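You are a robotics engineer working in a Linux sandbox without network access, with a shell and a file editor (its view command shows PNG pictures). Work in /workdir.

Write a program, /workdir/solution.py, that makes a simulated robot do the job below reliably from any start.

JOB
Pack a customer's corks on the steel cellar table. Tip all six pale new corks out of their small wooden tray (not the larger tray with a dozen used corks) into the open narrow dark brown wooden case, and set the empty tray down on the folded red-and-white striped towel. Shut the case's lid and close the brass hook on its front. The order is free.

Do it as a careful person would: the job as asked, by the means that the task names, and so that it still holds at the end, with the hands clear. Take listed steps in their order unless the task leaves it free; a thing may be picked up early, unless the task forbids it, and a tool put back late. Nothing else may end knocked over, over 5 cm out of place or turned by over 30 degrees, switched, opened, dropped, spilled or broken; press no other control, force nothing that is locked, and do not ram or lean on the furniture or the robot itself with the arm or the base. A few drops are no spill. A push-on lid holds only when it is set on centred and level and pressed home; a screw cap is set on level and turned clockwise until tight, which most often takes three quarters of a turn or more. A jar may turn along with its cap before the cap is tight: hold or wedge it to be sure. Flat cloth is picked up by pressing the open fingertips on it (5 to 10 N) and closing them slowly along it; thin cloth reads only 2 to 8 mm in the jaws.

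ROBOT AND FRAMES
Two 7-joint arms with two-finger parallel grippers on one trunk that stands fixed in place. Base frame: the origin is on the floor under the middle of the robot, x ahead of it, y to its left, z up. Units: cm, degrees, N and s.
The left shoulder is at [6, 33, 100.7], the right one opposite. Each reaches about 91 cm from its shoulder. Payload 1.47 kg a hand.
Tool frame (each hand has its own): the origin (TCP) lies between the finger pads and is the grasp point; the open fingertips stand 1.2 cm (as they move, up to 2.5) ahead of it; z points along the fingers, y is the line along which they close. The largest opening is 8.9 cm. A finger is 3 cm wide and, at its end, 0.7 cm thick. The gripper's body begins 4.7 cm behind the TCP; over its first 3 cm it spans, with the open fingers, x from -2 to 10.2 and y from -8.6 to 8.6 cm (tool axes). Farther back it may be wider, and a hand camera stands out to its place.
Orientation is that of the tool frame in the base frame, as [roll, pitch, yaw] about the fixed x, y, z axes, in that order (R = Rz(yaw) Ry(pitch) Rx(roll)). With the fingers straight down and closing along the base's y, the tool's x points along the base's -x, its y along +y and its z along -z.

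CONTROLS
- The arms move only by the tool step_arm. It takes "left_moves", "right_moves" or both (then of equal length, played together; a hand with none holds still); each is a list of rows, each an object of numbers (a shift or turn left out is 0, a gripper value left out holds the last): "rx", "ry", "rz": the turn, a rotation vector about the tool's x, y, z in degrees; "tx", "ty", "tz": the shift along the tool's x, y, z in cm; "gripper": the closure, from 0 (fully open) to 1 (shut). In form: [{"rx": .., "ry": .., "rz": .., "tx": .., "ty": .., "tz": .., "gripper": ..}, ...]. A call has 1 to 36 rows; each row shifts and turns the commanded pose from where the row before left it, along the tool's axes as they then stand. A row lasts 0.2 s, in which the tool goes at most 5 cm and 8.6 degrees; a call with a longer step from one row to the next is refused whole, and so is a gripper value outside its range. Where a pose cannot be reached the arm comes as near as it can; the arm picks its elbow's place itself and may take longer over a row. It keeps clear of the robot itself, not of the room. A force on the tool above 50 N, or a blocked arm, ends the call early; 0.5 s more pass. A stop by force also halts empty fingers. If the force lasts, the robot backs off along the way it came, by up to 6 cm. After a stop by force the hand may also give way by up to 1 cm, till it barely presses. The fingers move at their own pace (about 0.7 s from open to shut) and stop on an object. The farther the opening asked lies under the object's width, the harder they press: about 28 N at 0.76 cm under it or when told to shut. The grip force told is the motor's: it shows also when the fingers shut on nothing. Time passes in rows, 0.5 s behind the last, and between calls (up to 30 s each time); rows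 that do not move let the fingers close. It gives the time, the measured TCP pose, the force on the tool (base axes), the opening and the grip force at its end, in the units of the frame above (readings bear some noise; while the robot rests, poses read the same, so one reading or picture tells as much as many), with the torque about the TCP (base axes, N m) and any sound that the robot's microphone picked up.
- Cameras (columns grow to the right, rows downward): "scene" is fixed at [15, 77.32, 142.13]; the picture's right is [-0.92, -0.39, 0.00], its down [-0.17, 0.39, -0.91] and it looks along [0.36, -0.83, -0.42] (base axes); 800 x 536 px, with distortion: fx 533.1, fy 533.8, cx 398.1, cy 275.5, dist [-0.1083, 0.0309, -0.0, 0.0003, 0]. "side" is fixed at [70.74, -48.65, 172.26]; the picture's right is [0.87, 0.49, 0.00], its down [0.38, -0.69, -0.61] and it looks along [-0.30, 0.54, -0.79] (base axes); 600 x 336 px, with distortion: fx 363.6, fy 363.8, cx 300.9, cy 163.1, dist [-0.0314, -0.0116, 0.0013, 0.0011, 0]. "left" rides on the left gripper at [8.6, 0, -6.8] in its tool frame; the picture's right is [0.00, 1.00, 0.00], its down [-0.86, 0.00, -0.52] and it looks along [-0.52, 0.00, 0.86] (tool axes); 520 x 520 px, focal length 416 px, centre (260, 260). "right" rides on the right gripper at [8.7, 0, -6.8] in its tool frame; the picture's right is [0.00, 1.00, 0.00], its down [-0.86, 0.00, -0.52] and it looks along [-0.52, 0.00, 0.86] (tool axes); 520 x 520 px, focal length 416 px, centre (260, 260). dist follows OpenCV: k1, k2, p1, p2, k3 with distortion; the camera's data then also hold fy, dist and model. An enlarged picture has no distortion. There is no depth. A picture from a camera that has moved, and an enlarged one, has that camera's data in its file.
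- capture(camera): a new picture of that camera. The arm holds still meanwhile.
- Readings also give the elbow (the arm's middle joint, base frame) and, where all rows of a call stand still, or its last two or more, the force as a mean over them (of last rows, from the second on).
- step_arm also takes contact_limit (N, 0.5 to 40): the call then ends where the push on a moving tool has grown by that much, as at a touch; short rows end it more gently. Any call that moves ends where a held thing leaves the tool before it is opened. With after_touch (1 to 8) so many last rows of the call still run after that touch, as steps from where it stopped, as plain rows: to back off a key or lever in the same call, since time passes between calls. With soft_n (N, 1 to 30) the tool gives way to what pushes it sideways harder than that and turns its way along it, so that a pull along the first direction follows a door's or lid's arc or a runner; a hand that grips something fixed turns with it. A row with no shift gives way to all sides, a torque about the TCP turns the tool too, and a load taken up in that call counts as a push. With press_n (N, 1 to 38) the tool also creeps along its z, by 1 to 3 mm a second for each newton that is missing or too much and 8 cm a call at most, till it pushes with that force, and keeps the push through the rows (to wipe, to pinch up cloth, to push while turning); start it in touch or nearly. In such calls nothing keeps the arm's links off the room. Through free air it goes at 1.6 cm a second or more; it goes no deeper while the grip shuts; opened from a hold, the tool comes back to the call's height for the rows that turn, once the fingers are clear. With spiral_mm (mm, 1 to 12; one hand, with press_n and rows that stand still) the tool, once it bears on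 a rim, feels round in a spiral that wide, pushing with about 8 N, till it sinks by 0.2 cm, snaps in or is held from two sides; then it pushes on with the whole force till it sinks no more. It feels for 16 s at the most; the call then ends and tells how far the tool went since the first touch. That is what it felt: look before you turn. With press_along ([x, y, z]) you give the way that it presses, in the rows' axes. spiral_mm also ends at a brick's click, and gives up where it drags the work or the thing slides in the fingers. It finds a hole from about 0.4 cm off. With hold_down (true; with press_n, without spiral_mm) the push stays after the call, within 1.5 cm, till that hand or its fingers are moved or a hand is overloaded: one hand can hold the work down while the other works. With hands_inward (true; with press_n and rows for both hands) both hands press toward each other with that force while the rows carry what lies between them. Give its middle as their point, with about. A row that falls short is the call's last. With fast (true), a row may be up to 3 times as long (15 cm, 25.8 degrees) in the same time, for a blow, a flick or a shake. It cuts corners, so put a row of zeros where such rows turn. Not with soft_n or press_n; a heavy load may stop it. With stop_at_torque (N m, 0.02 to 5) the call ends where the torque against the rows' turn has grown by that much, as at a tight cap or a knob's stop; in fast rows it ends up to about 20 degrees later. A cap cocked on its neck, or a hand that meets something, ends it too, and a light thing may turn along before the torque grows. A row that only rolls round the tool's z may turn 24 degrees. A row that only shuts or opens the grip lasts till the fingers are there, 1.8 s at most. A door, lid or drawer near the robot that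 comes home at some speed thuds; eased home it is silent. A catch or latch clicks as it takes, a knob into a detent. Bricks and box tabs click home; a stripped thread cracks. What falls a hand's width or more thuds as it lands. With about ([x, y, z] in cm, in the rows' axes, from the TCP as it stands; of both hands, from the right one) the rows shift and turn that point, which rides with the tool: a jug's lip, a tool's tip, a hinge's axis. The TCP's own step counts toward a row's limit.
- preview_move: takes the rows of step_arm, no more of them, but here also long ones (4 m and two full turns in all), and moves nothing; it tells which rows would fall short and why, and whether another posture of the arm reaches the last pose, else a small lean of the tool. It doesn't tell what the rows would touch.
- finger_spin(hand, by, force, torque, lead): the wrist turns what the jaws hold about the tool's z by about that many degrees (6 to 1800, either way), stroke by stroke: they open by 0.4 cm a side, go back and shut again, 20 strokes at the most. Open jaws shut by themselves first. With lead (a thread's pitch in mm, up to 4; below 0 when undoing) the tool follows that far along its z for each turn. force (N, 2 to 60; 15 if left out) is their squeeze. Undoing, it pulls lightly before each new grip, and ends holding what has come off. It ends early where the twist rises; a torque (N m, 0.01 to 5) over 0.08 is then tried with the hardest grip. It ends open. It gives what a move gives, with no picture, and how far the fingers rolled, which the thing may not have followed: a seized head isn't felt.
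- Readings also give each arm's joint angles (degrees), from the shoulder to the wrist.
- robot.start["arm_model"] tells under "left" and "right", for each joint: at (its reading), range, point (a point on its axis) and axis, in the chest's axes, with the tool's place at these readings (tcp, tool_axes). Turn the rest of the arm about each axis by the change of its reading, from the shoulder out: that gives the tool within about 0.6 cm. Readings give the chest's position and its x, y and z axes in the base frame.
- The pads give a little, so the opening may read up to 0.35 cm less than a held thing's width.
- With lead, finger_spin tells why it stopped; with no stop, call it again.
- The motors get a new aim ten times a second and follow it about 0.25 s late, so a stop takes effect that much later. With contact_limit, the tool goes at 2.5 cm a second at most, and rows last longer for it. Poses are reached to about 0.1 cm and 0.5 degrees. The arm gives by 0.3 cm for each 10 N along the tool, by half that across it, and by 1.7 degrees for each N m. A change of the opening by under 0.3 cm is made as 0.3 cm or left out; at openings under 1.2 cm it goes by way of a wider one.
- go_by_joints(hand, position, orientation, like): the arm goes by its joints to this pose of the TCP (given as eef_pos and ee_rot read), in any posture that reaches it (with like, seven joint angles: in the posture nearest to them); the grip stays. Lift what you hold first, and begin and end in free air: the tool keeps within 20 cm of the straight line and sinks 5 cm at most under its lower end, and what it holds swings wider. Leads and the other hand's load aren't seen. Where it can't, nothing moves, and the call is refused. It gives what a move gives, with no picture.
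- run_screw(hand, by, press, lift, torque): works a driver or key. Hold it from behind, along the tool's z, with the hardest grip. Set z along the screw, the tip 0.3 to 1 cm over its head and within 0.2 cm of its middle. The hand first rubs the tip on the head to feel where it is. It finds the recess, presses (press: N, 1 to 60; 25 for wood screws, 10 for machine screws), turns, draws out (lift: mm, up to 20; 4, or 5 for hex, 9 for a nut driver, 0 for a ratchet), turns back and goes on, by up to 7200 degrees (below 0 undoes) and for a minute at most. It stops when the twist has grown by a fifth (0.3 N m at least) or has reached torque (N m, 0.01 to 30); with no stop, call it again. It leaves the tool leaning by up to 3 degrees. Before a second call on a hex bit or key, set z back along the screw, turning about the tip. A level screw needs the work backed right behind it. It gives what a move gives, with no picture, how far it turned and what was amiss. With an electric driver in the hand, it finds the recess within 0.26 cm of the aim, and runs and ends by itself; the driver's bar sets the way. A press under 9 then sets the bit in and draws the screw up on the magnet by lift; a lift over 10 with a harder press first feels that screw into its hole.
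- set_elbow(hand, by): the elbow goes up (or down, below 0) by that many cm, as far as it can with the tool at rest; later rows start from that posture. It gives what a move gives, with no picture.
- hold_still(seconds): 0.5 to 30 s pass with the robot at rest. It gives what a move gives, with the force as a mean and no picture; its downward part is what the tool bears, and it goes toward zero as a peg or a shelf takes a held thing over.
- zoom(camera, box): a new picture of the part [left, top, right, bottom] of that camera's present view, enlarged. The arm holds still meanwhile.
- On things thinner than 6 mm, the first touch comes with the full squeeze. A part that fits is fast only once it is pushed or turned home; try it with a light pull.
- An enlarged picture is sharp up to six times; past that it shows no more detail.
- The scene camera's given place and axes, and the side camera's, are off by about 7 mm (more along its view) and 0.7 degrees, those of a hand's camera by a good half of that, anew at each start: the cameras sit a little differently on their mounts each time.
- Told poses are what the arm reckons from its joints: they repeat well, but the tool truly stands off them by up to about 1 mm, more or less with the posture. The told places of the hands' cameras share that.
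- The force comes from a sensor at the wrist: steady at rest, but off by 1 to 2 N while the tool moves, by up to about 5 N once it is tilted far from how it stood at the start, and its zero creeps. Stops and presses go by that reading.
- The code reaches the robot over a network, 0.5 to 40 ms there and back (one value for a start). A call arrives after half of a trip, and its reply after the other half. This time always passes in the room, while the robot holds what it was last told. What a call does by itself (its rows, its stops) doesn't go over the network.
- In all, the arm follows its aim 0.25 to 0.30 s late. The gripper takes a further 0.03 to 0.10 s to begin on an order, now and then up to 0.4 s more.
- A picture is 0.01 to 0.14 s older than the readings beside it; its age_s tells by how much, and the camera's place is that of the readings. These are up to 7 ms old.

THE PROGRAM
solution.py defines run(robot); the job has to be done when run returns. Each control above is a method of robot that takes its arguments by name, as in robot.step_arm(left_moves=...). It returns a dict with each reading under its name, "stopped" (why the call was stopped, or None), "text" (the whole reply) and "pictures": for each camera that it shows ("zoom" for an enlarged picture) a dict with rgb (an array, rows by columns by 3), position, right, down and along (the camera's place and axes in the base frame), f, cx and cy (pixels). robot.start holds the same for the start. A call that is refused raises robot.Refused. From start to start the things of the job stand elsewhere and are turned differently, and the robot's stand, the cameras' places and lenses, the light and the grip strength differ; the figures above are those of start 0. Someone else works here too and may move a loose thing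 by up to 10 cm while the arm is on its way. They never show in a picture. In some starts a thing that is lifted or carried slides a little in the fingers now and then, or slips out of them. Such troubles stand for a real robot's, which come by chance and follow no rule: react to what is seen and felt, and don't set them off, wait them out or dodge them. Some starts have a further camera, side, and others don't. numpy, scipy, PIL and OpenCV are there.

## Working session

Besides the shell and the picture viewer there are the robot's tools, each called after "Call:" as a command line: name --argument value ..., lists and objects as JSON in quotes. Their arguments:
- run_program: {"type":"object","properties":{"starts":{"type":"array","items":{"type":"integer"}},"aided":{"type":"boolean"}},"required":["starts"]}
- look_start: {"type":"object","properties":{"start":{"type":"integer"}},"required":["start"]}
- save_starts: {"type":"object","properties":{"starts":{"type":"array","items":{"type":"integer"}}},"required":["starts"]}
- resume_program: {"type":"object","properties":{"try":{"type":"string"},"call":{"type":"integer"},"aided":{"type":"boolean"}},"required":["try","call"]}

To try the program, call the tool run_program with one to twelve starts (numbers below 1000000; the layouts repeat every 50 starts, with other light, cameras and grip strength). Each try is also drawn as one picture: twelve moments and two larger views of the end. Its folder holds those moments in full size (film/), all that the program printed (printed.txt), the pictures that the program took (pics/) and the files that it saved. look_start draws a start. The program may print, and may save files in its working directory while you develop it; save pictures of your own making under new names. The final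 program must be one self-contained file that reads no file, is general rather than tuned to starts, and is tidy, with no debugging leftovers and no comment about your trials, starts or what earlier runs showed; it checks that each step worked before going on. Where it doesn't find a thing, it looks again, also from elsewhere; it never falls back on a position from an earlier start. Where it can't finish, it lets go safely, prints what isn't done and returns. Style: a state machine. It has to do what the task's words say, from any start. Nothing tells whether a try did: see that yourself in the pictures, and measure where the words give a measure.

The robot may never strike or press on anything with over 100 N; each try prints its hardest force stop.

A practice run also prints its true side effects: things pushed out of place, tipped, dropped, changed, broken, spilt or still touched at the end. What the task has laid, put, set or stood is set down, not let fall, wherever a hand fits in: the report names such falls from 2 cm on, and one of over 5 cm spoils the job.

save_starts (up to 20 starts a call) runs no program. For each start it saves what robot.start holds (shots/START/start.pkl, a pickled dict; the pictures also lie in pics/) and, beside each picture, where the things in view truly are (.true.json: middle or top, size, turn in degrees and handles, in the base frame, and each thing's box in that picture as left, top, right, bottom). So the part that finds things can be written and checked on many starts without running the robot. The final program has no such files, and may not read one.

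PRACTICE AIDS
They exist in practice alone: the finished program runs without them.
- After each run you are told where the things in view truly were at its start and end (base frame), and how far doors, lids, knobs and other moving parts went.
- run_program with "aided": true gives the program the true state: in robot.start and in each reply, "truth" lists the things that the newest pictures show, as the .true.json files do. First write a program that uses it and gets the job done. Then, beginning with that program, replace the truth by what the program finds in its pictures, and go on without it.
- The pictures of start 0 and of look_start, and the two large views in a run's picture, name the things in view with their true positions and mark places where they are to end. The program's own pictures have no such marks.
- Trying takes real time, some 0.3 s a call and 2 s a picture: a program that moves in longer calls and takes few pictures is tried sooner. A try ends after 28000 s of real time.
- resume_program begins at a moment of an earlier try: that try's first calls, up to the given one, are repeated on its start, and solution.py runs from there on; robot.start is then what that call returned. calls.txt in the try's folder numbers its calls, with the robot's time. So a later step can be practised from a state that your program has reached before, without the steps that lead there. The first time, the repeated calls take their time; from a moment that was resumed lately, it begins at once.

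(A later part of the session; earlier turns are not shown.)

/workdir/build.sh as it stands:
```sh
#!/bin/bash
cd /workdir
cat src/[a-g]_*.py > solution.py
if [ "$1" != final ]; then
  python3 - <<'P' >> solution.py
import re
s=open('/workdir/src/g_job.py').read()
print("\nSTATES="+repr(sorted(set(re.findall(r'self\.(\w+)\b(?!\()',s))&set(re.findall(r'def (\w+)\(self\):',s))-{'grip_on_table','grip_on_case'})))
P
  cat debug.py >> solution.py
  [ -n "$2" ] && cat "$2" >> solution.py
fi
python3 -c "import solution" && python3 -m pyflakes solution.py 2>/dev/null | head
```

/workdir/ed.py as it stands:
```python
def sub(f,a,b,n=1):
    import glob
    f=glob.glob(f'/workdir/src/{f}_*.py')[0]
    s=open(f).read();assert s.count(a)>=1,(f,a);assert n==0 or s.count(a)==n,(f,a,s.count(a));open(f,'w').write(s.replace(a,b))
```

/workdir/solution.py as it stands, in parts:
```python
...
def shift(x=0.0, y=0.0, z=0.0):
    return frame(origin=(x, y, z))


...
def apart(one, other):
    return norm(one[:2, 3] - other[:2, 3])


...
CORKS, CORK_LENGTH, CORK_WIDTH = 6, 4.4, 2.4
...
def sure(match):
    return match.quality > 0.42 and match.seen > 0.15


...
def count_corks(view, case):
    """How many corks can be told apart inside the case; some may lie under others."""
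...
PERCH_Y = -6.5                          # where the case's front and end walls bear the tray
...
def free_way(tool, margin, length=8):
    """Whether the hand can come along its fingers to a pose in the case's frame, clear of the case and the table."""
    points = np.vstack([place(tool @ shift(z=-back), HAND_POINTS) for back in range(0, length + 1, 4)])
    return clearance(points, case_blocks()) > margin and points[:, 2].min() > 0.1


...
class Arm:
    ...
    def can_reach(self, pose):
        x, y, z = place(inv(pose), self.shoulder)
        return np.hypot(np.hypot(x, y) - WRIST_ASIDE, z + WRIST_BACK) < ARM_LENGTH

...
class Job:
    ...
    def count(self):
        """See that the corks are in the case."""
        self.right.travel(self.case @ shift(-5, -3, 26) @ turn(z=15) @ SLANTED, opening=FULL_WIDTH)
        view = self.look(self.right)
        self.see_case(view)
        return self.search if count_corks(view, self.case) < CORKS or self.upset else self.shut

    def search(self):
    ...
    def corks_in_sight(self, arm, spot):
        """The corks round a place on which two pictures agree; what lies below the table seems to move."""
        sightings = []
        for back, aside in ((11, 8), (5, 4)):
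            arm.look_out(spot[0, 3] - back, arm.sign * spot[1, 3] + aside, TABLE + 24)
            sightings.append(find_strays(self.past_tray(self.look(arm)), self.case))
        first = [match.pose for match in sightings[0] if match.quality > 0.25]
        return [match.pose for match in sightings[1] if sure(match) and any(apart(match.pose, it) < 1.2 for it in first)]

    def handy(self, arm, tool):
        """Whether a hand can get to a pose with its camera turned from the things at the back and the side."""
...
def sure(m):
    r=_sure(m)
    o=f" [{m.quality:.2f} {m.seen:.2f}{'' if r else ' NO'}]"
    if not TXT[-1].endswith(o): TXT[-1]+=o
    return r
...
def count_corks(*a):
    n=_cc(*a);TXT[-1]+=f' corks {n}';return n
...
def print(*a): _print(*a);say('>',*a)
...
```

```bash
cd /workdir && python3 t28.py 028; python3 rep.py 028 | head -60; awk 'length>120{print FILENAME": "FNR": "$0}' src/*.py
```

```text
9 pours; Y pct [-8.3 -7.3 -1.7  1.6  5.5  9.8 10.6] X [-3.6  0.4  1.7  2.3  3.6] z [1.8 2.8 3.1 4. ]
028_start101 std ['corks 6'] end 149.3 cpu 22
   hook #20 r  case MOVED [0.0, -0.6, 0.0] yaw 1 tilt 0 [0.57 0.93]
028_start102 std+steady ['corks 6'] end 153.7 cpu 23
   hook #22 r  case MOVED [0.0, -0.4, 0.0] yaw 1 tilt 0 [0.78 0.96]
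028_start104 calibrate survey pick carry steady take pour set_down count search shut hook hook end ['corks 5'] end 167.3 cpu 26
   hook #26 r  case MOVED [0.0, -0.7, 0.0] yaw 2 tilt 0 [0.81 1.00]
028_start105 calibrate survey pick carry recover survey pick carry take pour set_down count search gather shut hook hook end ['corks 6'] end 249.0 cpu 51
   survey #5 l [0.66 1.00] tray[0.3, 0.0, 0.2] [0.65 0.53] [0.75 0.45] case[-0.3, -0.2, 0.1] [0.68 1.00] towel[-1.6, -0.2, -2.0]
   carry !! Setback('the right hand lost its hold')
   set_down #19 l SLID [0.2, 0.3, -0.8] tilt 12 vs 0 [0.86 0.31] [0.58 0.41] towel[-1.6, -0.2, -2.0]
   hook #45 r  case MOVED [0.0, -0.4, 0.0] yaw 1 tilt 0 [0.81 1.00]
028_start106 std+steady ['corks 6'] end 152.1 cpu 22
   hook #22 r  case MOVED [0.0, -0.4, 0.0] yaw 1 tilt 0 [0.88 0.97]
028_start109 std ['corks 6'] end 141.6 cpu 21
   set_down #14 l SLID [0.1, 0.0, -0.3] tilt 4 vs 0 [0.89 0.33] [0.61 0.49] towel[-0.6, 0.5, -6.0]
   hook #20 r  case MOVED [0.1, -0.6, 0.0] yaw 2 tilt 0 [0.81 0.95]
028_start110 calibrate survey pick carry take pour set_down count search shut hook hook end ['corks 5'] end 156.9 cpu 23
028_start111 std ['corks 6'] end 145.7 cpu 22
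   carry #9 l SLID [-0.2, -0.0, -0.6] tilt 1 vs 1 [0.80 0.55] case[0.1, -0.1, -0.1] [0.69 0.45]
   take #10 l SLID [-0.2, 0.0, -0.5] tilt 0 vs 0 [0.62 0.65]
   take #11 l SLID [-0.2, 0.0, -0.5] tilt 0 vs 0 [0.76 0.39] tray[-0.1, 0.0, 0.1]
   set_down #14 l SLID [0.1, -0.5, -0.0] tilt 1 vs 0 [0.92 0.33] [0.66 0.44] towel[-0.0, -0.0, 0.0]
028_start112 std ['corks 6'] end 149.3 cpu 24
028_start115 std ['corks 6'] end 146.1 cpu 22
   hook #20 r  case MOVED [0.0, -0.4, 0.0] yaw 1 tilt 0 [0.55 0.96]
src/d_finding.py: 182:     """Fit a cork that lies or stands on the table near a guess, marked down unless it is pale and has steel round it."""
src/e_poses.py: 105:         return shift(np.interp(share, (0, 0.25), (x, front)), np.interp(share, (0, 0.55), (y, PERCH_Y)), height) @ turned
src/g_job.py: 243:         free = (grip for grip in grips if arm.can_reach(self.tray @ grip @ shift(z=-5)) and free_way(tray @ grip, margin))
src/g_job.py: 428:         return [match.pose for match in sightings[1] if sure(match) and any(apart(match.pose, it) < 1.2 for it in first)]
```

```bash
cd /workdir && cat src/c_*.py src/d_*.py
```

```text
# ---------------------------------------------------------------- the hands' own shape

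FULL_WIDTH = 8.88
BLACK = np.array([[-4.0, 0, 0], [0, -5.0, 0]])

# The outline of one finger as its hand's camera sees it, in the tool frame: start, end, inward.
OPEN_FINGER = [((1.6, 5.17, -0.7), (1.6, 5.17, 0.6), -Y), ((1.4, 4.7, 1.105), (1.4, 5.05, 1.105), -Z),
               ((1.1, 4.44, 0.95), (-0.9, 4.44, 0.942), -Z), ((-1.39, 4.44, 0.4), (-1.39, 4.44, -1.5), X)]
SHUT_FINGER = [((1.4, 0.2, 2.343), (1.4, 0.55, 2.343), -Z), ((1.6, 0.606, 1.8), (1.6, 0.606, 0.45), -Y),
               ((1.0, 0.8, 0.976), (1.0, 1.2, 0.976), -Z), ((1.0, 1.273, 0.7), (1.0, 1.273, -1.3), -Y)]

HAND = [Box((-3.3, 3.3), (-6, 6), (-15, -4.7)), Box((-5.9, -3.3), (-2.5, 2.5), (-12.5, -8.4)),
        Box((3.3, 11.6), (-1.3, 1.3), (-10, -6.5))]


def fingertip(width):
    """How far the fingertips stand ahead of the TCP at an opening."""
    return 2.5 - 5.5 * (1 - np.sqrt(1 - (width / 13.8) ** 2))


def fingers(width):
    half, tip = width / 2, fingertip(width)
    parts = [((half - 0.15, half + 1.55), (tip - 4.5, tip + 0.15)), ((half / 2, half + 3.5), (-8, tip - 3.3))]
    return [Box((-1.8, 1.8), sorted(side * np.array(y)), z) for side in (-1, 1) for y, z in parts]


def camera_mount(shots, white):
    """The correction of a hand camera's told pose, from pairs of (picture, tool pose), open and shut."""
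    sights = []
    for (picture, tool), finger in zip(shots, (OPEN_FINGER, SHUT_FINGER)):
        edges = np.vstack([segment(*np.multiply(line, (1, side, 1)), 0.06) for line in finger for side in (-1, 1)])
        edges = moved(inv(camera_pose(picture)) @ tool, edges)
        sights.append((View(picture, np.eye(4), white), Shape(lambda eye, edges=edges: edges, BLACK)))
    match = fit(sights, np.eye(4), (0.35, 0.35, 0.45, 0.35, 0.35, 0.35), search=9)
    return match._replace(pose=inv(match.pose))


# ---------------------------------------------------------------- the things

TABLE = 88.0
STEEL = (-1.5, -0.12, -0.15), (2.0, 0.17, 0.2)
ON_TABLE = np.array([1, 1, 0, 0, 0, 2.5])
OFF_LEVEL = np.array([0, 0, 1, 4, 4, 0])
IN_FINGERS = np.array([0.4, 0.7, 0.8, 9, 2.5, 1.5])

# The case's frame: origin under its middle, x toward the hinge, y to the left, z up.
BODY = Box((-5.5, 5.5), (-12.5, 12.5), (0, 7.5))
HOOK_SWEEP = Box((-8.5, -5.5), (-2.2, 6.3), (1.8, 7.3))
RIM, LID_OPEN = 7.5, 105
LID = Box((-11.2, -0.2), (-12.5, 12.5), (0, 1.6))
TAB = Box((-13, -11.2), (-10, -5), (0.9, 1.4))
PIN = Box((-12.6, -11.2), (-0.7, 0.7), (-0.2, 1.3))
DARK = np.array([[-4.5, 0, 0], [0, 8.0, 0]])
BROWN = (-3.5, 0.16, 0.0), (-0.65, 0.75, 0.6)

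# The tray's frame: origin under its middle, y along its longer side.
TRAY = Box((-6.5, 6.5), (-7.5, 7.5), (0, 2.2))
LOADED_TRAY = Box((-6.8, 6.8), (-7.8, 7.8), (0, 2.8))
WALL = 0.6
PALE = np.array([[8.0, 0, 0], [0, 0, 12.0]])
WOOD = (-1.25, 0.05, 0.22), (1.8, 0.75, 0.85)

# The hook's frame: origin on its pivot, axes those of the case when it is closed.
HOOK_ARM = Box((-1.2, -0.2), (0.9, 1.6), (0.5, 5.3))
HOOK_HEAD = Box((-1.2, -0.2), (-0.6, 1.6), (4.6, 5.3))
BRASS = np.array([[3.0, 0, 0], [0, 0, 6.0]])

CORKS, CORK_LENGTH, CORK_WIDTH = 6, 4.4, 2.4
SHADED_CORK = (-2.6, 0.2, 0.5), (-0.8, 0.9, 1.3)
WINE = (-2.6, 0.4, -0.7), (0.0, 3.0, 0.08)

TOWEL_TOP = TABLE + 1.7
SUPPORTS = TABLE, TOWEL_TOP, TABLE + RIM
RED = (-2.4, 0.8, -0.4), (1.0, 3.0, 0.45)


def hinge(angle):
    return shift(5.7, 0, RIM) @ turn(y=angle)


def hook_pivot(angle):
    return shift(-5.5, 0, 4.5) @ turn(x=-angle)


def case_blocks(angle=LID_OPEN):
    return [BODY, LID.at(hinge(angle)), TAB.at(hinge(angle)), PIN.at(hinge(angle)), HOOK_SWEEP]


def joint_shape(blocks, others, contrast, rounding=0.15):
    """The common silhouette of some blocks, but for where other blocks lie beside it."""
    def edges(eye):
        lines = np.vstack([silhouette(block, eye, rounding) for block in blocks])
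        beside = lines[:, :3] - 0.3 * lines[:, 6:]
        return lines[~np.any([block.crossed(eye, beside, 9) for block in blocks + others], 0)]

    return Shape(edges, contrast)


def case_shape(angle=LID_OPEN):
    blocks = case_blocks(angle)
    return joint_shape(blocks[:2], blocks[2:], DARK)


def tray_edges(eye):
    edges = [silhouette(TRAY, eye)]
    for quarter in range(4):
        wall = turn(z=90 * quarter)
        out, half = (7.5, 5.5) if quarter % 2 else (6.5, 6.5)
        edges.append(moved(wall, segment((out - WALL, -half, 2.2), (out - WALL, half, 2.2), X)))
        if place(inv(wall), eye)[0] > out:
            edges.append(moved(wall, segment((out, -half, 2.2), (out, half, 2.2), -X)))
    return np.vstack(edges)


def cork_edges(eye):
    """The silhouette of a cork whose length lies along x."""
    radius, half = CORK_WIDTH / 2, CORK_LENGTH / 2
    toward = np.degrees(np.arctan2(eye[2], eye[1]))
    edges = [moved(turn(x=toward + side), segment((0.3 - half, radius, 0), (half - 0.3, radius, 0), -Y))
             for side in (-88, 88)]
    for end, angle in grid((-1, 1), range(0, 360, 20)):
        outward = np.array([0, cos(angle), sin(angle)])
        point = end * half * X + radius * outward
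        if (eye - point) @ outward * (eye - point)[0] * end < 0:
            edges.append(np.r_[point, np.cross(X, outward), -point])
    return np.vstack(edges)


TRAY_SHAPE, CORK_SHAPE = Shape(tray_edges, PALE), Shape(cork_edges, PALE)


# ---------------------------------------------------------------- finding the things

NOTHING = Match(None, 0, 0)


def best_of(matches):
    return max([NOTHING, *matches], key=lambda match: (match.quality - 0.35) * min(match.seen, 0.8))


def sure(match):
    return match.quality > 0.42 and match.seen > 0.15


def discounted(match, support):
    """A match marked down where other evidence, from 0 to 1, does not support it."""
    return match._replace(quality=match.quality * smooth(support))


def ring(half_x, half_y, height):
    points = grid(np.linspace(-half_x, half_x, 7), np.linspace(-half_y, half_y, 7), [height])
    return points[(np.abs(points[:, :2]) > [half_x - 0.01, half_y - 0.01]).any(1)]


def share(view, likeness, points):
    """How much of a colour there is at those of the points that the view shows."""
    points = points[view.shows(points)]
    return sample(likeness, view.project(points)).mean() if len(points) else 0.0


def spread_over(view, colour, attitudes, spacing):
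    """Some poses, repeated all over those parts of the table where a view shows a colour."""
    middle = np.mean(attitudes, 0)[:3, 3]
    places = grid(np.arange(25, 95, spacing), np.arange(-65, 55, spacing), [0])
    pixels = view.project(places + middle)
    places = places[view.frames(pixels) & (sample(cv2.dilate(view.likeness(colour), np.ones((31, 31))), pixels) > 0.5)]
    poses = np.tile(attitudes, (len(places), 1, 1, 1))
    poses[..., :3, 3] += places[:, None]
    return poses.reshape(-1, 4, 4)


def fit_case(view, guess, angle, spread=0.5):
    return fit([(view, case_shape(angle))], guess, spread * ON_TABLE)


def find_case(view, angle):
    poses = spread_over(view, BROWN, [shift(z=TABLE) @ turn(z=yaw) for yaw in range(-40, 41, 10)], 1.3)
    if not len(poses):
        return NOTHING
    lid = place(hinge(angle), grid((-10, -6, -2), (-11, -4, 4, 11), [0.8]))
    inside = np.vstack([grid((-4.5, 0, 4.5), (-11.3, -6, 6, 11.3), (1, 6.5)), lid])
    around = case_shape(angle).edges(view.eye - poses[:, :3, 3].mean(0))[::6]
    brown = view.likeness(BROWN)
    guesses = candidates(view, 1.25 * brown - 0.25, inside, around[:, :3] - 1.5 * around[:, 6:], poses, count=6)
    matches = [fit_case(view, guess, angle, 1.5) for guess in guesses]
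    return best_of(discounted(match, share(view, brown, place(match.pose, inside)) / 0.75) for match in matches)


def lid_angle(view, case):
    """The lid's angle and the match of the case that together fit the picture best."""
    angles = (0, 5, 10, 17, 25, 40, 60, 80, 95, LID_OPEN)
    matches = [fit([(view, case_shape(angle))], case, 0.5 * ON_TABLE, search=3) for angle in angles]
    return max(zip(angles, matches), key=lambda pair: pair[1].quality)


def hook_closed(view, case):
    shape = joint_shape([HOOK_ARM, HOOK_HEAD], [], BRASS, 0.05)
    match = fit([(view, shape)], case @ hook_pivot(0), (0.08, 0.08, 0.05, 6, 0, 0))
    return match.quality > 0.55 and abs(difference(case, match.pose)[3]) < 6


def fit_tray(view, guess, spread=0.6):
    """Fit a tray that stands on something; it is taken as level where it nearly is."""
    match = fit([(view, TRAY_SHAPE)], guess, spread * (ON_TABLE + OFF_LEVEL), search=8)
    x, y, z = match.pose[:3, 3]
    support = min(SUPPORTS, key=lambda height: abs(height - z))
    if abs(z - support) < 0.85 and slope(match.pose) < 3.5:
        level = shift(x, y, support) @ turn(z=heading(match.pose))
        return fit([(view, TRAY_SHAPE)], level, 0.3 * ON_TABLE, search=3)
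    return match


def as_small_tray(view, match):
    """Mark a match down unless it is wood inside, ends at its walls and holds no wine-stained corks."""
    wood = view.likeness(WOOD)
    floor = place(match.pose, grid(np.arange(-5, 5.1, 0.3), np.arange(-6, 6.1, 0.3), [2]))
    contrast = share(view, wood, floor) - share(view, wood, place(match.pose, ring(8, 9, 1.5)))
    stained = share(view, view.likeness(WINE), floor) > 0.003
    return discounted(match, 0 if stained else contrast / 0.5)


def find_tray(view, poses, spread, count):
    guesses = candidates(view, view.likeness(WOOD), ring(5.6, 6.6, 2), ring(8, 9, 1.5), poses, count)
    rough = best_of(as_small_tray(view, fit([(view, TRAY_SHAPE)], guess, spread)) for guess in guesses)
    return rough if rough is NOTHING else as_small_tray(view, fit_tray(view, rough.pose, 0.4))


def find_level_tray(view, height):
    poses = spread_over(view, WOOD, [shift(z=height) @ turn(z=yaw) for yaw in range(0, 180, 10)], 1.0)
    return find_tray(view, poses, 1.2 * ON_TABLE, count=4)


def find_leaning_tray(view, case):
    """Look for a tray that has one edge down and leans on the case."""
    attitudes = [shift(z=TABLE + 0.5 + 7 * sin(tilt)) @ turn(z=yaw) @ turn(y=tilt) @ turn(z=edge)
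                 for yaw, tilt, edge in grid(range(0, 360, 15), (28, 48), (0, 90))]
    poses = spread_over(view, WOOD, attitudes, 1.0)
    return find_tray(view, poses[BODY.at(case).distance(poses[:, :3, 3]) < 9], ON_TABLE + 1.5 * OFF_LEVEL, count=12)


def plan_view(view, likeness, plane, half_x, half_y, cell):
    """A colour as it lies on the plane of a frame: the points, its likeness there, and which are seen."""
    rows, columns = np.arange(-half_x, half_x + 0.01, cell), np.arange(-half_y, half_y + 0.01, cell)
    points = place(plane, grid(rows, columns, [0]))
    seen = np.float32(view.shows(points)).reshape(len(rows), len(columns))
    points = points.reshape(seen.shape + (3,))
    return points, sample(likeness, view.project(points)) * seen, seen


def stencil(length, width, angle, cell, size):
    """A turned rectangle in the middle of a square plan of cells."""
    cells = grid(*[np.arange(-size, size + 1) * cell] * 2)
    margin = (np.array([length, width]) / 2 - np.abs(cells @ turn(z=angle)[:2, :2])).min(1)
    return np.float32(np.clip(margin / cell + 0.5, 0, 1)).reshape(2 * size + 1, -1)


def correlate(plan, kernel):
    return cv2.filter2D(plan, -1, kernel, borderType=cv2.BORDER_CONSTANT)


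def find_towel(view):
    cell, best, best_score = 0.4, NOTHING, 0
    points, red, seen = plan_view(view, view.likeness(RED), shift(60, 5, TOWEL_TOP - 0.6), 40, 55, cell)
    evidence = (cv2.morphologyEx(red, cv2.MORPH_CLOSE, np.ones((7, 7))) - 0.2) * seen
    for angle in range(0, 90, 3):
        square = cv2.GaussianBlur(stencil(15, 15, angle, cell, 30), (0, 0), 2) * (cell / 15) ** 2
        scores = correlate(evidence, square)
        spot = np.unravel_index(scores.argmax(), scores.shape)
        if scores[spot] > best_score:
            best_score, shown = scores[spot], correlate(seen, square)[spot]
            best = Match(shift(*points[spot]) @ turn(z=angle), best_score / max(shown, 0.25), shown)
    return best


def corks_in_plan(points, cork, seen, cell):
    """Poses of the corks, lying or standing, that best cover the cork-coloured parts of a plan."""
    size = int(3 / cell)
    attitudes = [turn(z=angle) for angle in range(0, 180, 15)] + [turn(y=90)]
    stencils = [stencil(CORK_LENGTH, CORK_WIDTH, angle, cell, size) for angle in range(0, 180, 15)]
    stencils.append(stencil(CORK_WIDTH, CORK_WIDTH, 0, cell, size))

    def best_spot(others):
        taken = np.zeros(np.add(cork.shape, 2 * size), np.float32)
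        for kind, row, column in others:
            taken[row:row + 2 * size + 1, column:column + 2 * size + 1] += cv2.dilate(stencils[kind], np.ones((3, 3)))
        evidence = cork * (taken[size:-size, size:-size] < 0.5) - (seen - cork) - 0.02
        gains = np.array([correlate(evidence, kernel) for kernel in stencils]) * cell ** 2
        return np.unravel_index(gains.argmax(), gains.shape), gains.max()

    spots = []
    while len(spots) < CORKS:
        spot, gain = best_spot(spots)
        if gain < 2:
            break
        spots.append(spot)
        for index in range(len(spots)):
            spots[index] = best_spot(spots[:index] + spots[index + 1:])[0]
    return [shift(*points[row, column]) @ attitudes[kind] for kind, row, column in spots]


def count_corks(view, case):
    """How many corks can be told apart inside the case; some may lie under others."""
    walls = [Box((-5.5, -4.8), (-12.5, 12.5), (0, RIM)), Box((-5.5, 5.5), (11.8, 12.5), (0, RIM)),
             Box((-5.5, 5.5), (-12.5, -11.8), (0, RIM))]
    view = view.behind([wall.at(case) for wall in walls])
    plan = plan_view(view, view.likeness(WOOD, SHADED_CORK), case @ shift(z=2.2), 5.2, 12.2, 0.2)
    return len(corks_in_plan(*plan, 0.2))


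def fit_cork(view, guess):
    """Fit a cork that lies or stands on the table near a guess, marked down unless it is pale and has steel round it."""
    x, y = guess[:2, 3]
    lying = shift(x, y, TABLE + CORK_WIDTH / 2) @ turn(z=heading(guess))
    standing = shift(x, y, TABLE + CORK_LENGTH / 2) @ turn(y=90)
    match = best_of([fit([(view, CORK_SHAPE)], lying, (0.5, 0.5, 0, 0, 0, 15)),
                     fit([(view, CORK_SHAPE)], standing, (0, 0.8, 0.8, 0, 0, 0))])
    if match is NOTHING:
        return match
    body = place(match.pose, grid(np.linspace(-2, 2, 9), *[np.linspace(-0.7, 0.7, 4)] * 2))
    around = place(shift(*match.pose[:2, 3], TABLE), ring(4, 4, 0.5))
    pale, on_steel = share(view, view.likeness(WOOD), body), share(view, view.likeness(STEEL), around)
    return discounted(match, min(pale / 0.9, on_steel / 0.4, match.seen / 0.9))


def find_strays(view, case):
    """Matches of the new corks that lie on the table round the case."""
    view = view.behind([block.at(case) for block in case_blocks()])
    points, cork, seen = plan_view(view, view.likeness(WOOD), case @ shift(-6, -4, CORK_WIDTH / 2), 19, 39, 0.3)
    _, labels, sizes, _ = cv2.connectedComponentsWithStats(np.uint8(cork > 0.5))
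    cork *= sizes[labels, cv2.CC_STAT_AREA] * 0.3 ** 2 < 70
    return [fit_cork(view, guess) for guess in corks_in_plan(points, cork, seen, 0.3)]
```

```bash
cd /workdir && cat src/a_*.py src/b_*.py; sed -n 158,205p src/g_job.py
```

```text
import contextlib
import copy
import itertools
from collections import Counter, namedtuple

import cv2
import numpy as np
from scipy.spatial.transform import Rotation

inv = np.linalg.inv
norm = np.linalg.norm
X, Y, Z = np.eye(3)


# ---------------------------------------------------------------- geometry

def sin(degrees):
    return np.sin(np.radians(degrees))


def cos(degrees):
    return np.cos(np.radians(degrees))


def frame(axes=np.eye(3), origin=(0, 0, 0)):
    pose = np.eye(4)
    pose[:3, :3], pose[:3, 3] = axes, origin
    return pose


def shift(x=0.0, y=0.0, z=0.0):
    return frame(origin=(x, y, z))


def turn(x=0.0, y=0.0, z=0.0):
    """A turn by the rotation vector (x, y, z) in degrees."""
    return frame(Rotation.from_rotvec([x, y, z], degrees=True).as_matrix())


def twist(steps):
    """The pose, or poses, given by a shift and a rotation vector."""
    steps = np.asarray(steps, float)
    poses = np.zeros(steps.shape[:-1] + (4, 4))
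    poses[..., :3, :3] = Rotation.from_rotvec(steps[..., 3:], degrees=True).as_matrix()
    poses[..., :3, 3], poses[..., 3, 3] = steps[..., :3], 1
    return poses


def difference(start, end):
    """The shift and rotation vector from one pose to another, in the first one's axes."""
    step = inv(start) @ end
    return np.r_[step[:3, 3], Rotation.from_matrix(step[:3, :3]).as_rotvec(degrees=True)]


def subdivided(poses, step, swing):
    """The way along some poses, without the first, in steps of at most so many cm and degrees."""
    way = []
    for start, end in zip(poses, poses[1:]):
        whole = difference(start, end)
        count = int(np.ceil(max(norm(whole[:3]) / step, norm(whole[3:]) / swing, 1)))
        way.extend(start @ twist(np.outer(np.arange(1, count + 1) / count, whole)))
    return way


def place(pose, points):
    """Points given in a frame, or in each of a stack of frames, as seen from outside."""
    origin = pose[:3, 3] if pose.ndim == 2 else pose[:, None, :3, 3]
    return np.asarray(points, float) @ pose[..., :3, :3].swapaxes(-1, -2) + origin


def apart(one, other):
    return norm(one[:2, 3] - other[:2, 3])


def heading(pose):
    return np.degrees(np.arctan2(pose[1, 0], pose[0, 0]))


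def slope(pose):
    return np.degrees(np.arccos(np.clip(pose[2, 2], -1, 1)))


def smooth(share):
    share = np.clip(share, 0, 1)
    return share * share * (3 - 2 * share)


def grid(*axes):
    return np.array(list(itertools.product(*axes)), float)


class Box:
    """A block given by its extents along the axes of a frame."""

    def __init__(self, x, y, z, pose=np.eye(4)):
        self.extents = np.array([x, y, z], float)
        self.pose = pose

    def at(self, pose):
        return Box(*self.extents, pose @ self.pose)

    def points(self, spacing=1.0):
        axes = [np.linspace(low, high, 2 + int((high - low) / spacing)) for low, high in self.extents]
        return place(self.pose, grid(*axes))

    def distance(self, points):
        local = place(inv(self.pose), points)
        low, high = self.extents.T
        return norm(np.maximum(0, np.maximum(low - local, local - high)), axis=-1)

    def crossed(self, eye, points, reach=1.0):
        """Whether the rays from the eye, reach times as long as to the points, meet the block."""
        start = place(inv(self.pose), eye)
        rays = place(inv(self.pose), points) - start
        times = (self.extents.T[:, None] - start) / np.where(rays == 0, 1e-9, rays)
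        enter, leave = times.min(0).max(1), times.max(0).min(1)
        return (enter < leave) & (leave > 0) & (enter < reach)


def clearance(points, boxes):
    return min(box.distance(points).min() for box in boxes)


# ---------------------------------------------------------------- pictures

# A tone is (brightness, red over green, green over blue), all as logarithms.
TONES = np.array([[1 / 3, 1 / 3, 1 / 3], [1, -1, 0], [0, 1, -1]])


def light(rgb):
    """Pixel values with the camera's flattening of bright colours undone."""
    return (rgb + 6) / (1 - 0.7 * (rgb / 255) ** 2)


def white_of(rgb):
    """The colour of the bare steel, which is the least reddish of what is bright."""
    pixels = cv2.GaussianBlur(np.float32(rgb), (0, 0), 1.5).reshape(-1, 3)
    pixels = pixels[pixels.mean(1) >= min(70, np.median(pixels.mean(1)))]
    redness = light(pixels[:, 0]) / light(pixels[:, 2])
    low, high = np.percentile(redness, [3, 25])
    return np.median(pixels[(redness >= low) & (redness <= high)], 0)


def camera_pose(picture):
    return frame(np.transpose([picture["right"], picture["down"], picture["along"]]), picture["position"])


def sample(image, pixels):
    rows = np.float32(np.clip(pixels, -9, 9999)).reshape(-1, pixels.shape[-2], 2)
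    parts = [cv2.remap(image, rows[first:first + 30000], None, cv2.INTER_LINEAR, borderMode=cv2.BORDER_REPLICATE)
             for first in range(0, len(rows), 30000)]
    return np.concatenate(parts).reshape(pixels.shape[:-1] + image.shape[2:])


class View:
    """A picture without its colour cast, its camera, and the blocks known to be in the way."""

    def __init__(self, picture, pose, white, blinds=()):
        self.pose, self.eye, self.blinds = pose, pose[:3, 3], list(blinds)
        self.focal = picture["f"]
        self.centre = np.array([picture["cx"], picture["cy"]]) - 0.5
        self.colour = (cv2.GaussianBlur(np.float32(picture["rgb"]), (0, 0), 0.7) + 6) / np.float32(white + 6)
        self.tones = np.log(light(cv2.GaussianBlur(np.float32(picture["rgb"]), (0, 0), 1.2)) / light(white)) @ TONES.T
        self.size = np.array(self.colour.shape[1::-1])

    def project(self, points):
        local = place(inv(self.pose), points)
        return self.centre + self.focal * local[..., :2] / np.maximum(local[..., 2:], 1e-3)

    def rays(self, pixels):
        flat = (pixels - self.centre) / self.focal
        return np.c_[flat, np.ones(len(flat))] @ self.pose[:3, :3].T

    def frames(self, pixels):
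        return ((pixels > 4) & (pixels < self.size - 5)).all(-1)

    def behind(self, blinds):
        """The same view with more blocks in the way."""
        view = copy.copy(self)
        view.blinds = self.blinds + blinds
        return view

    def hides(self, points):
        hidden = np.zeros(len(points), bool)
        for blind in self.blinds:
            hidden |= blind.crossed(self.eye, points)
        return hidden

    def shows(self, points):
        return self.frames(self.project(points)) & ~self.hides(points)

    def likeness(self, *bands):
        """For each pixel, from 0 to 1, how well its tone lies in one of the bands (lowest tone, highest tone)."""
        margins = [(np.minimum(self.tones - low, high - self.tones) / [0.3, 0.08, 0.08]).min(2) for low, high in bands]
        return np.float32(np.clip(np.max(margins, 0) + 0.5, 0, 1))


# ---------------------------------------------------------------- fitting outlines to pictures

# edges(eye) gives rows of (point, direction, inward normal); contrast holds the changes of tone
# that may mark the way inward across an edge.
Shape = namedtuple("Shape", "edges contrast")
Match = namedtuple("Match", "pose quality seen")
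SCATTER = np.vstack([np.zeros(6), np.random.default_rng(0).normal(size=(399, 6))])


def segment(start, end, inward, spacing=0.35):
    start, end = np.array(start, float), np.array(end, float)
    length = norm(end - start)
    count = max(2, int(length / spacing))
    points = start + np.outer((np.arange(count) + 0.5) / count, end - start)
    return np.hstack([points, np.tile(np.r_[(end - start) / length, inward], (count, 1))])


def moved(pose, edges):
    return np.hstack([place(pose, edges[:, :3]), edges[:, 3:6] @ pose[:3, :3].T, edges[:, 6:] @ pose[:3, :3].T])


def silhouette(box, eye, rounding=0.15):
    """The edges of a block with rounded edges that stand against the background."""
    eye = place(inv(box.pose), eye)
    low, high = box.extents.T
    edges = []
    for axis, sides in itertools.product(range(3), grid((-1, 1), (-1, 1))):
        side = np.insert(sides, axis, 0)
        corner = np.where(side > 0, high, low)
        if np.count_nonzero(side * (eye - corner) > 0) == 1:
            outward = np.cross(np.eye(3)[axis], eye - corner)
            outward *= np.sign(outward @ side) / norm(outward)
            ends = np.tile(corner + rounding * (outward - side), (2, 1))
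            ends[:, axis] = low[axis] + 0.3, high[axis] - 0.3
            edges.append(segment(*ends, -outward))
    return moved(box.pose, np.vstack(edges))


class Probe:
    """The edges of a shape that a view shows, ready to be compared with the picture."""

    def __init__(self, view, shape, pose):
        edges = shape.edges(place(inv(pose), view.eye))
        self.view, self.contrast, self.total = view, shape.contrast @ TONES, len(edges)
        edges = edges[view.shows(place(pose, edges[:, :3]))]
        self.points = edges[:, :3]
        self.pixels, ahead, within = (self.project(pose, way) for way in (0, 0.01 * edges[:, 3:6], 0.01 * edges[:, 6:]))
        self.along = (ahead - self.pixels) / (norm(ahead - self.pixels, axis=1, keepdims=True) + 1e-12)
        across = self.along[:, ::-1] * [1, -1]
        self.inward = across * np.sign((across * (within - self.pixels)).sum(1, keepdims=True))
        self.scale = view.focal / norm(place(pose, self.points) - view.eye, axis=1)

    def project(self, poses, offset=0):
        return self.view.project(place(poses, self.points + offset))

    def strength(self, change):
        return norm(np.maximum(change @ self.contrast.T, 0), axis=-1)

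    def scores(self, poses):
        """How well the picture has edges where each pose puts them; the wider the poses scatter, the coarser."""
        pixels = self.project(poses)
        reach = np.clip(0.5 * (pixels * self.inward).sum(-1).std(0), 1.5, 0.45 * self.scale + 1.5)[:, None]
        inner, outer = (sample(self.view.colour, pixels + way * reach * self.inward) for way in (1, -1))
        return np.tanh(self.strength(2 * (inner - outer) / (inner + outer)) / 3).sum(1)

    def offsets(self, tolerance):
        """For each edge point, the pixels inward to the picture's nearest edge, and its weight."""
        steps = np.arange(-7, 7.1, 0.5)
        across = self.pixels[:, None] + steps[:, None] * self.inward[:, None]
        profile = np.mean([sample(self.view.colour, across + k * self.along[:, None]) for k in range(-2, 3)], 0)
        strength = self.strength((profile[:, 4:] - profile[:, :-4]) / profile.mean(1, keepdims=True))
        before, here, after = strength[:, :-2], strength[:, 1:-1], strength[:, 2:]
        offsets = steps[3:-3] + 0.25 * (before - after) / np.minimum(before - 2 * here + after, -1e-6)
        peaks = (here >= before) & (here > after) & (here > 0.35)
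        offsets = np.where(peaks, offsets, 0)
        weights = peaks * np.tanh(here / 1.2) / (1 + (offsets / tolerance[:, None]) ** 2)
        best = np.arange(len(weights)), weights.argmax(1)
        return offsets[best], weights[best]


def probes_of(sights, pose):
    probes = [Probe(view, shape, pose) for view, shape in sights]
    return [probe for probe in probes if len(probe.points) > 4]


def fit(sights, guess, spread, search=6):
    """Fit a pose to pairs of (view, shape); spread is the guess's uncertainty as a shift and a turn."""
    spread = np.array(spread, float) + 1e-4
    step, cloud = np.zeros(6), SCATTER * spread
    for _ in range(search):
        steps = step + cloud
        probes, poses = probes_of(sights, guess @ twist(step)), guess @ twist(steps)
        scores = sum(probe.scores(poses) for probe in probes) - 0.5 * ((steps / spread) ** 2).sum(1)
        best = steps[np.argsort(-scores)[:20]]
        step = best[:5].mean(0)
        cloud = SCATTER @ np.linalg.cholesky(1.5 * np.cov(best.T) + np.diag((0.03 * spread) ** 2)).T
    for slack in (2.5, 2, 1.5, 1, 1):
        stiffness, pull, quality, seen = np.diag(spread ** -2), -step / spread ** 2, [], 0
        for probe in probes_of(sights, guess @ twist(step)):
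            tolerance = slack * np.clip(0.08 * probe.scale, 1, 2)
            offsets, weights = probe.offsets(tolerance)
            nudged = probe.project(guess @ twist(step + 0.01 * np.eye(6)))
            slopes = ((nudged - probe.pixels) * probe.inward).sum(-1) / 0.01
            weighted = 0.2 * slopes * weights / tolerance ** 2
            stiffness += weighted @ slopes.T
            pull += weighted @ offsets
            quality += list(weights)
            seen += len(weights) / probe.total / len(sights)
        step = step + np.linalg.solve(stiffness, pull)
    return Match(guess @ twist(step), sum(quality) / max(len(quality), 1), seen)


def candidates(view, likeness, inside, outside, poses, count):
    """The poses, well apart, that best put the inside points on a colour and the outside points off it."""
    pixels = grid(*map(np.arange, view.size[::-1] // 4))[:, ::-1] * 4 + 1.5
    hidden = view.hides(view.eye + 18 * view.rays(pixels)).reshape(view.size[::-1] // 4)
    evidence = (likeness - 0.25) * cv2.resize(np.float32(~hidden), tuple(map(int, view.size)))
    evidence = cv2.copyMakeBorder(evidence[1:-1, 1:-1], 1, 1, 1, 1, cv2.BORDER_CONSTANT, value=0)
    if not len(poses):
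        return []
    scores = np.concatenate([sample(evidence, view.project(place(part, inside))).mean(1)
                             - sample(evidence, view.project(place(part, outside))).mean(1)
                             for part in np.array_split(poses, len(poses) // 4000 + 1)])
    found = []
    while len(found) < count and scores.max() > 0.15:
        found.append(poses[scores.argmax()])
        near = norm(poses[:, :3, 3] - found[-1][:3, 3], axis=1) < 4
        alike = np.abs((poses[:, :3, :3] * found[-1][:3, :3]).sum(1)).min(1) > cos(30)
        scores[near & alike] = -1
    return found
    def next_step(self):
        if PLACED not in self.to_do:
            return self.count if self.lid else self.hook
        if self.tray_seen < 0.85:
            self.close_in_on_tray()
        tray = inv(self.case) @ self.tray
        if tray[1, 3] > 12:
            return self.take
        return self.steady if tray[2, 3] > RIM - 1 and abs(tray[0, 0]) > cos(20) else self.pick

    def recover(self):
        self.upset = True
        self.clear_hands()
        return self.calibrate if self.left.white is None else self.survey

    def clear_hands(self):
        for arm in self.arms:
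            if arm.grip is not None:
                self.let_go(arm)
        for arm in self.arms:
            if arm.pose[2, 3] < SAFE_HEIGHT - 1:
                if arm.width < PINCH_WIDTH - 0.3:
                    arm.set_opening(PINCH_WIDTH)
                back = arm.pose @ shift(z=-5)
                arm.move(arm.near(back), arm.raised(back), step=2.5)

    def let_go(self, arm):
        """Lower what the hand holds till it stands on something, then open the fingers."""
        if arm.held == WALL and slope(arm.load) > 20:
            arm.move(shift(z=2) @ levelled(arm.load) @ arm.grip, swing=4)
        arm.feel(shift(z=TABLE - 1 - arm.load[2, 3]) @ arm.pose, force=3, step=0.4)
        if arm.held == WALL:
            self.tray = arm.load
        arm.set_opening(arm.held + 1)

    def close_on(self, arm, thing, grip, width):
        """Slide the fingers round a part of a thing and shut them; back out if they do not get it."""
        target, opening = thing @ grip, arm.width
        arm.feel(target, force=4)
        if norm(difference(arm.pose, target)[:3]) < 0.6:
            arm.set_opening(0)
            if arm.grips(width):
                arm.grip, arm.held, self.misses = inv(thing) @ arm.pose, width, 0
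                return True
            arm.set_opening(opening)
        arm.move(arm.near(arm.pose @ shift(z=-4)), step=2)
        self.misses += 1
        return False
```

```bash
cd /workdir && python3 - <<'E'
from ed import sub
sub('d','''    """Fit a cork that lies or stands on the table near a guess, marked down unless it is pale and has steel round it."""''',
'''    """Fit a cork that lies or stands near a guess, marked down unless it is pale and has steel round it."""''')
sub('e','''        return shift(np.interp(share, (0, 0.25), (x, front)), np.interp(share, (0, 0.55), (y, PERCH_Y)), height) @ turned
''','''        middle = np.interp(share, (0, 0.25), (x, front)), np.interp(share, (0, 0.55), (y, PERCH_Y)), height
        return shift(*middle) @ turned
''')
sub('g','''        free = (grip for grip in grips if arm.can_reach(self.tray @ grip @ shift(z=-5)) and free_way(tray @ grip, margin))
        free = list(itertools.islice(free, skipped + 1))
''','''        in_reach = (grip for grip in grips if arm.can_reach(self.tray @ grip @ shift(z=-5)))
        free = list(itertools.islice((grip for grip in in_reach if free_way(tray @ grip, margin)), skipped + 1))
''')
sub('g','''        first = [match.pose for match in sightings[0] if match.quality > 0.25]
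        return [match.pose for match in sightings[1] if sure(match) and any(apart(match.pose, it) < 1.2 for it in first)]
''','''        first = [match.pose for match in sightings[0] if match.quality > 0.25]
        second = [match.pose for match in sightings[1] if sure(match)]
        return [cork for cork in second if any(apart(cork, it) < 1.2 for it in first)]
''')
sub('g','''        return self.search if count_corks(view, self.case) < CORKS or self.upset else self.shut
''','''        counted = count_corks(view, self.case)
        if counted < CORKS:
            print(f"Only {counted} corks can be told apart in the case; the table is searched for others.")
        return self.search if counted < CORKS or self.upset else self.shut
''')
E
awk 'length>120{print FILENAME": "FNR": "$0}' src/*.py; ./build.sh final; wc -l solution.py; rm -rf src_028; cp -r src src_028; head -5 solution.py; grep -n "truth\|open(\|pickle" solution.py
```

```text
1431 solution.py
import contextlib
import copy
import itertools
from collections import Counter, namedtuple
```

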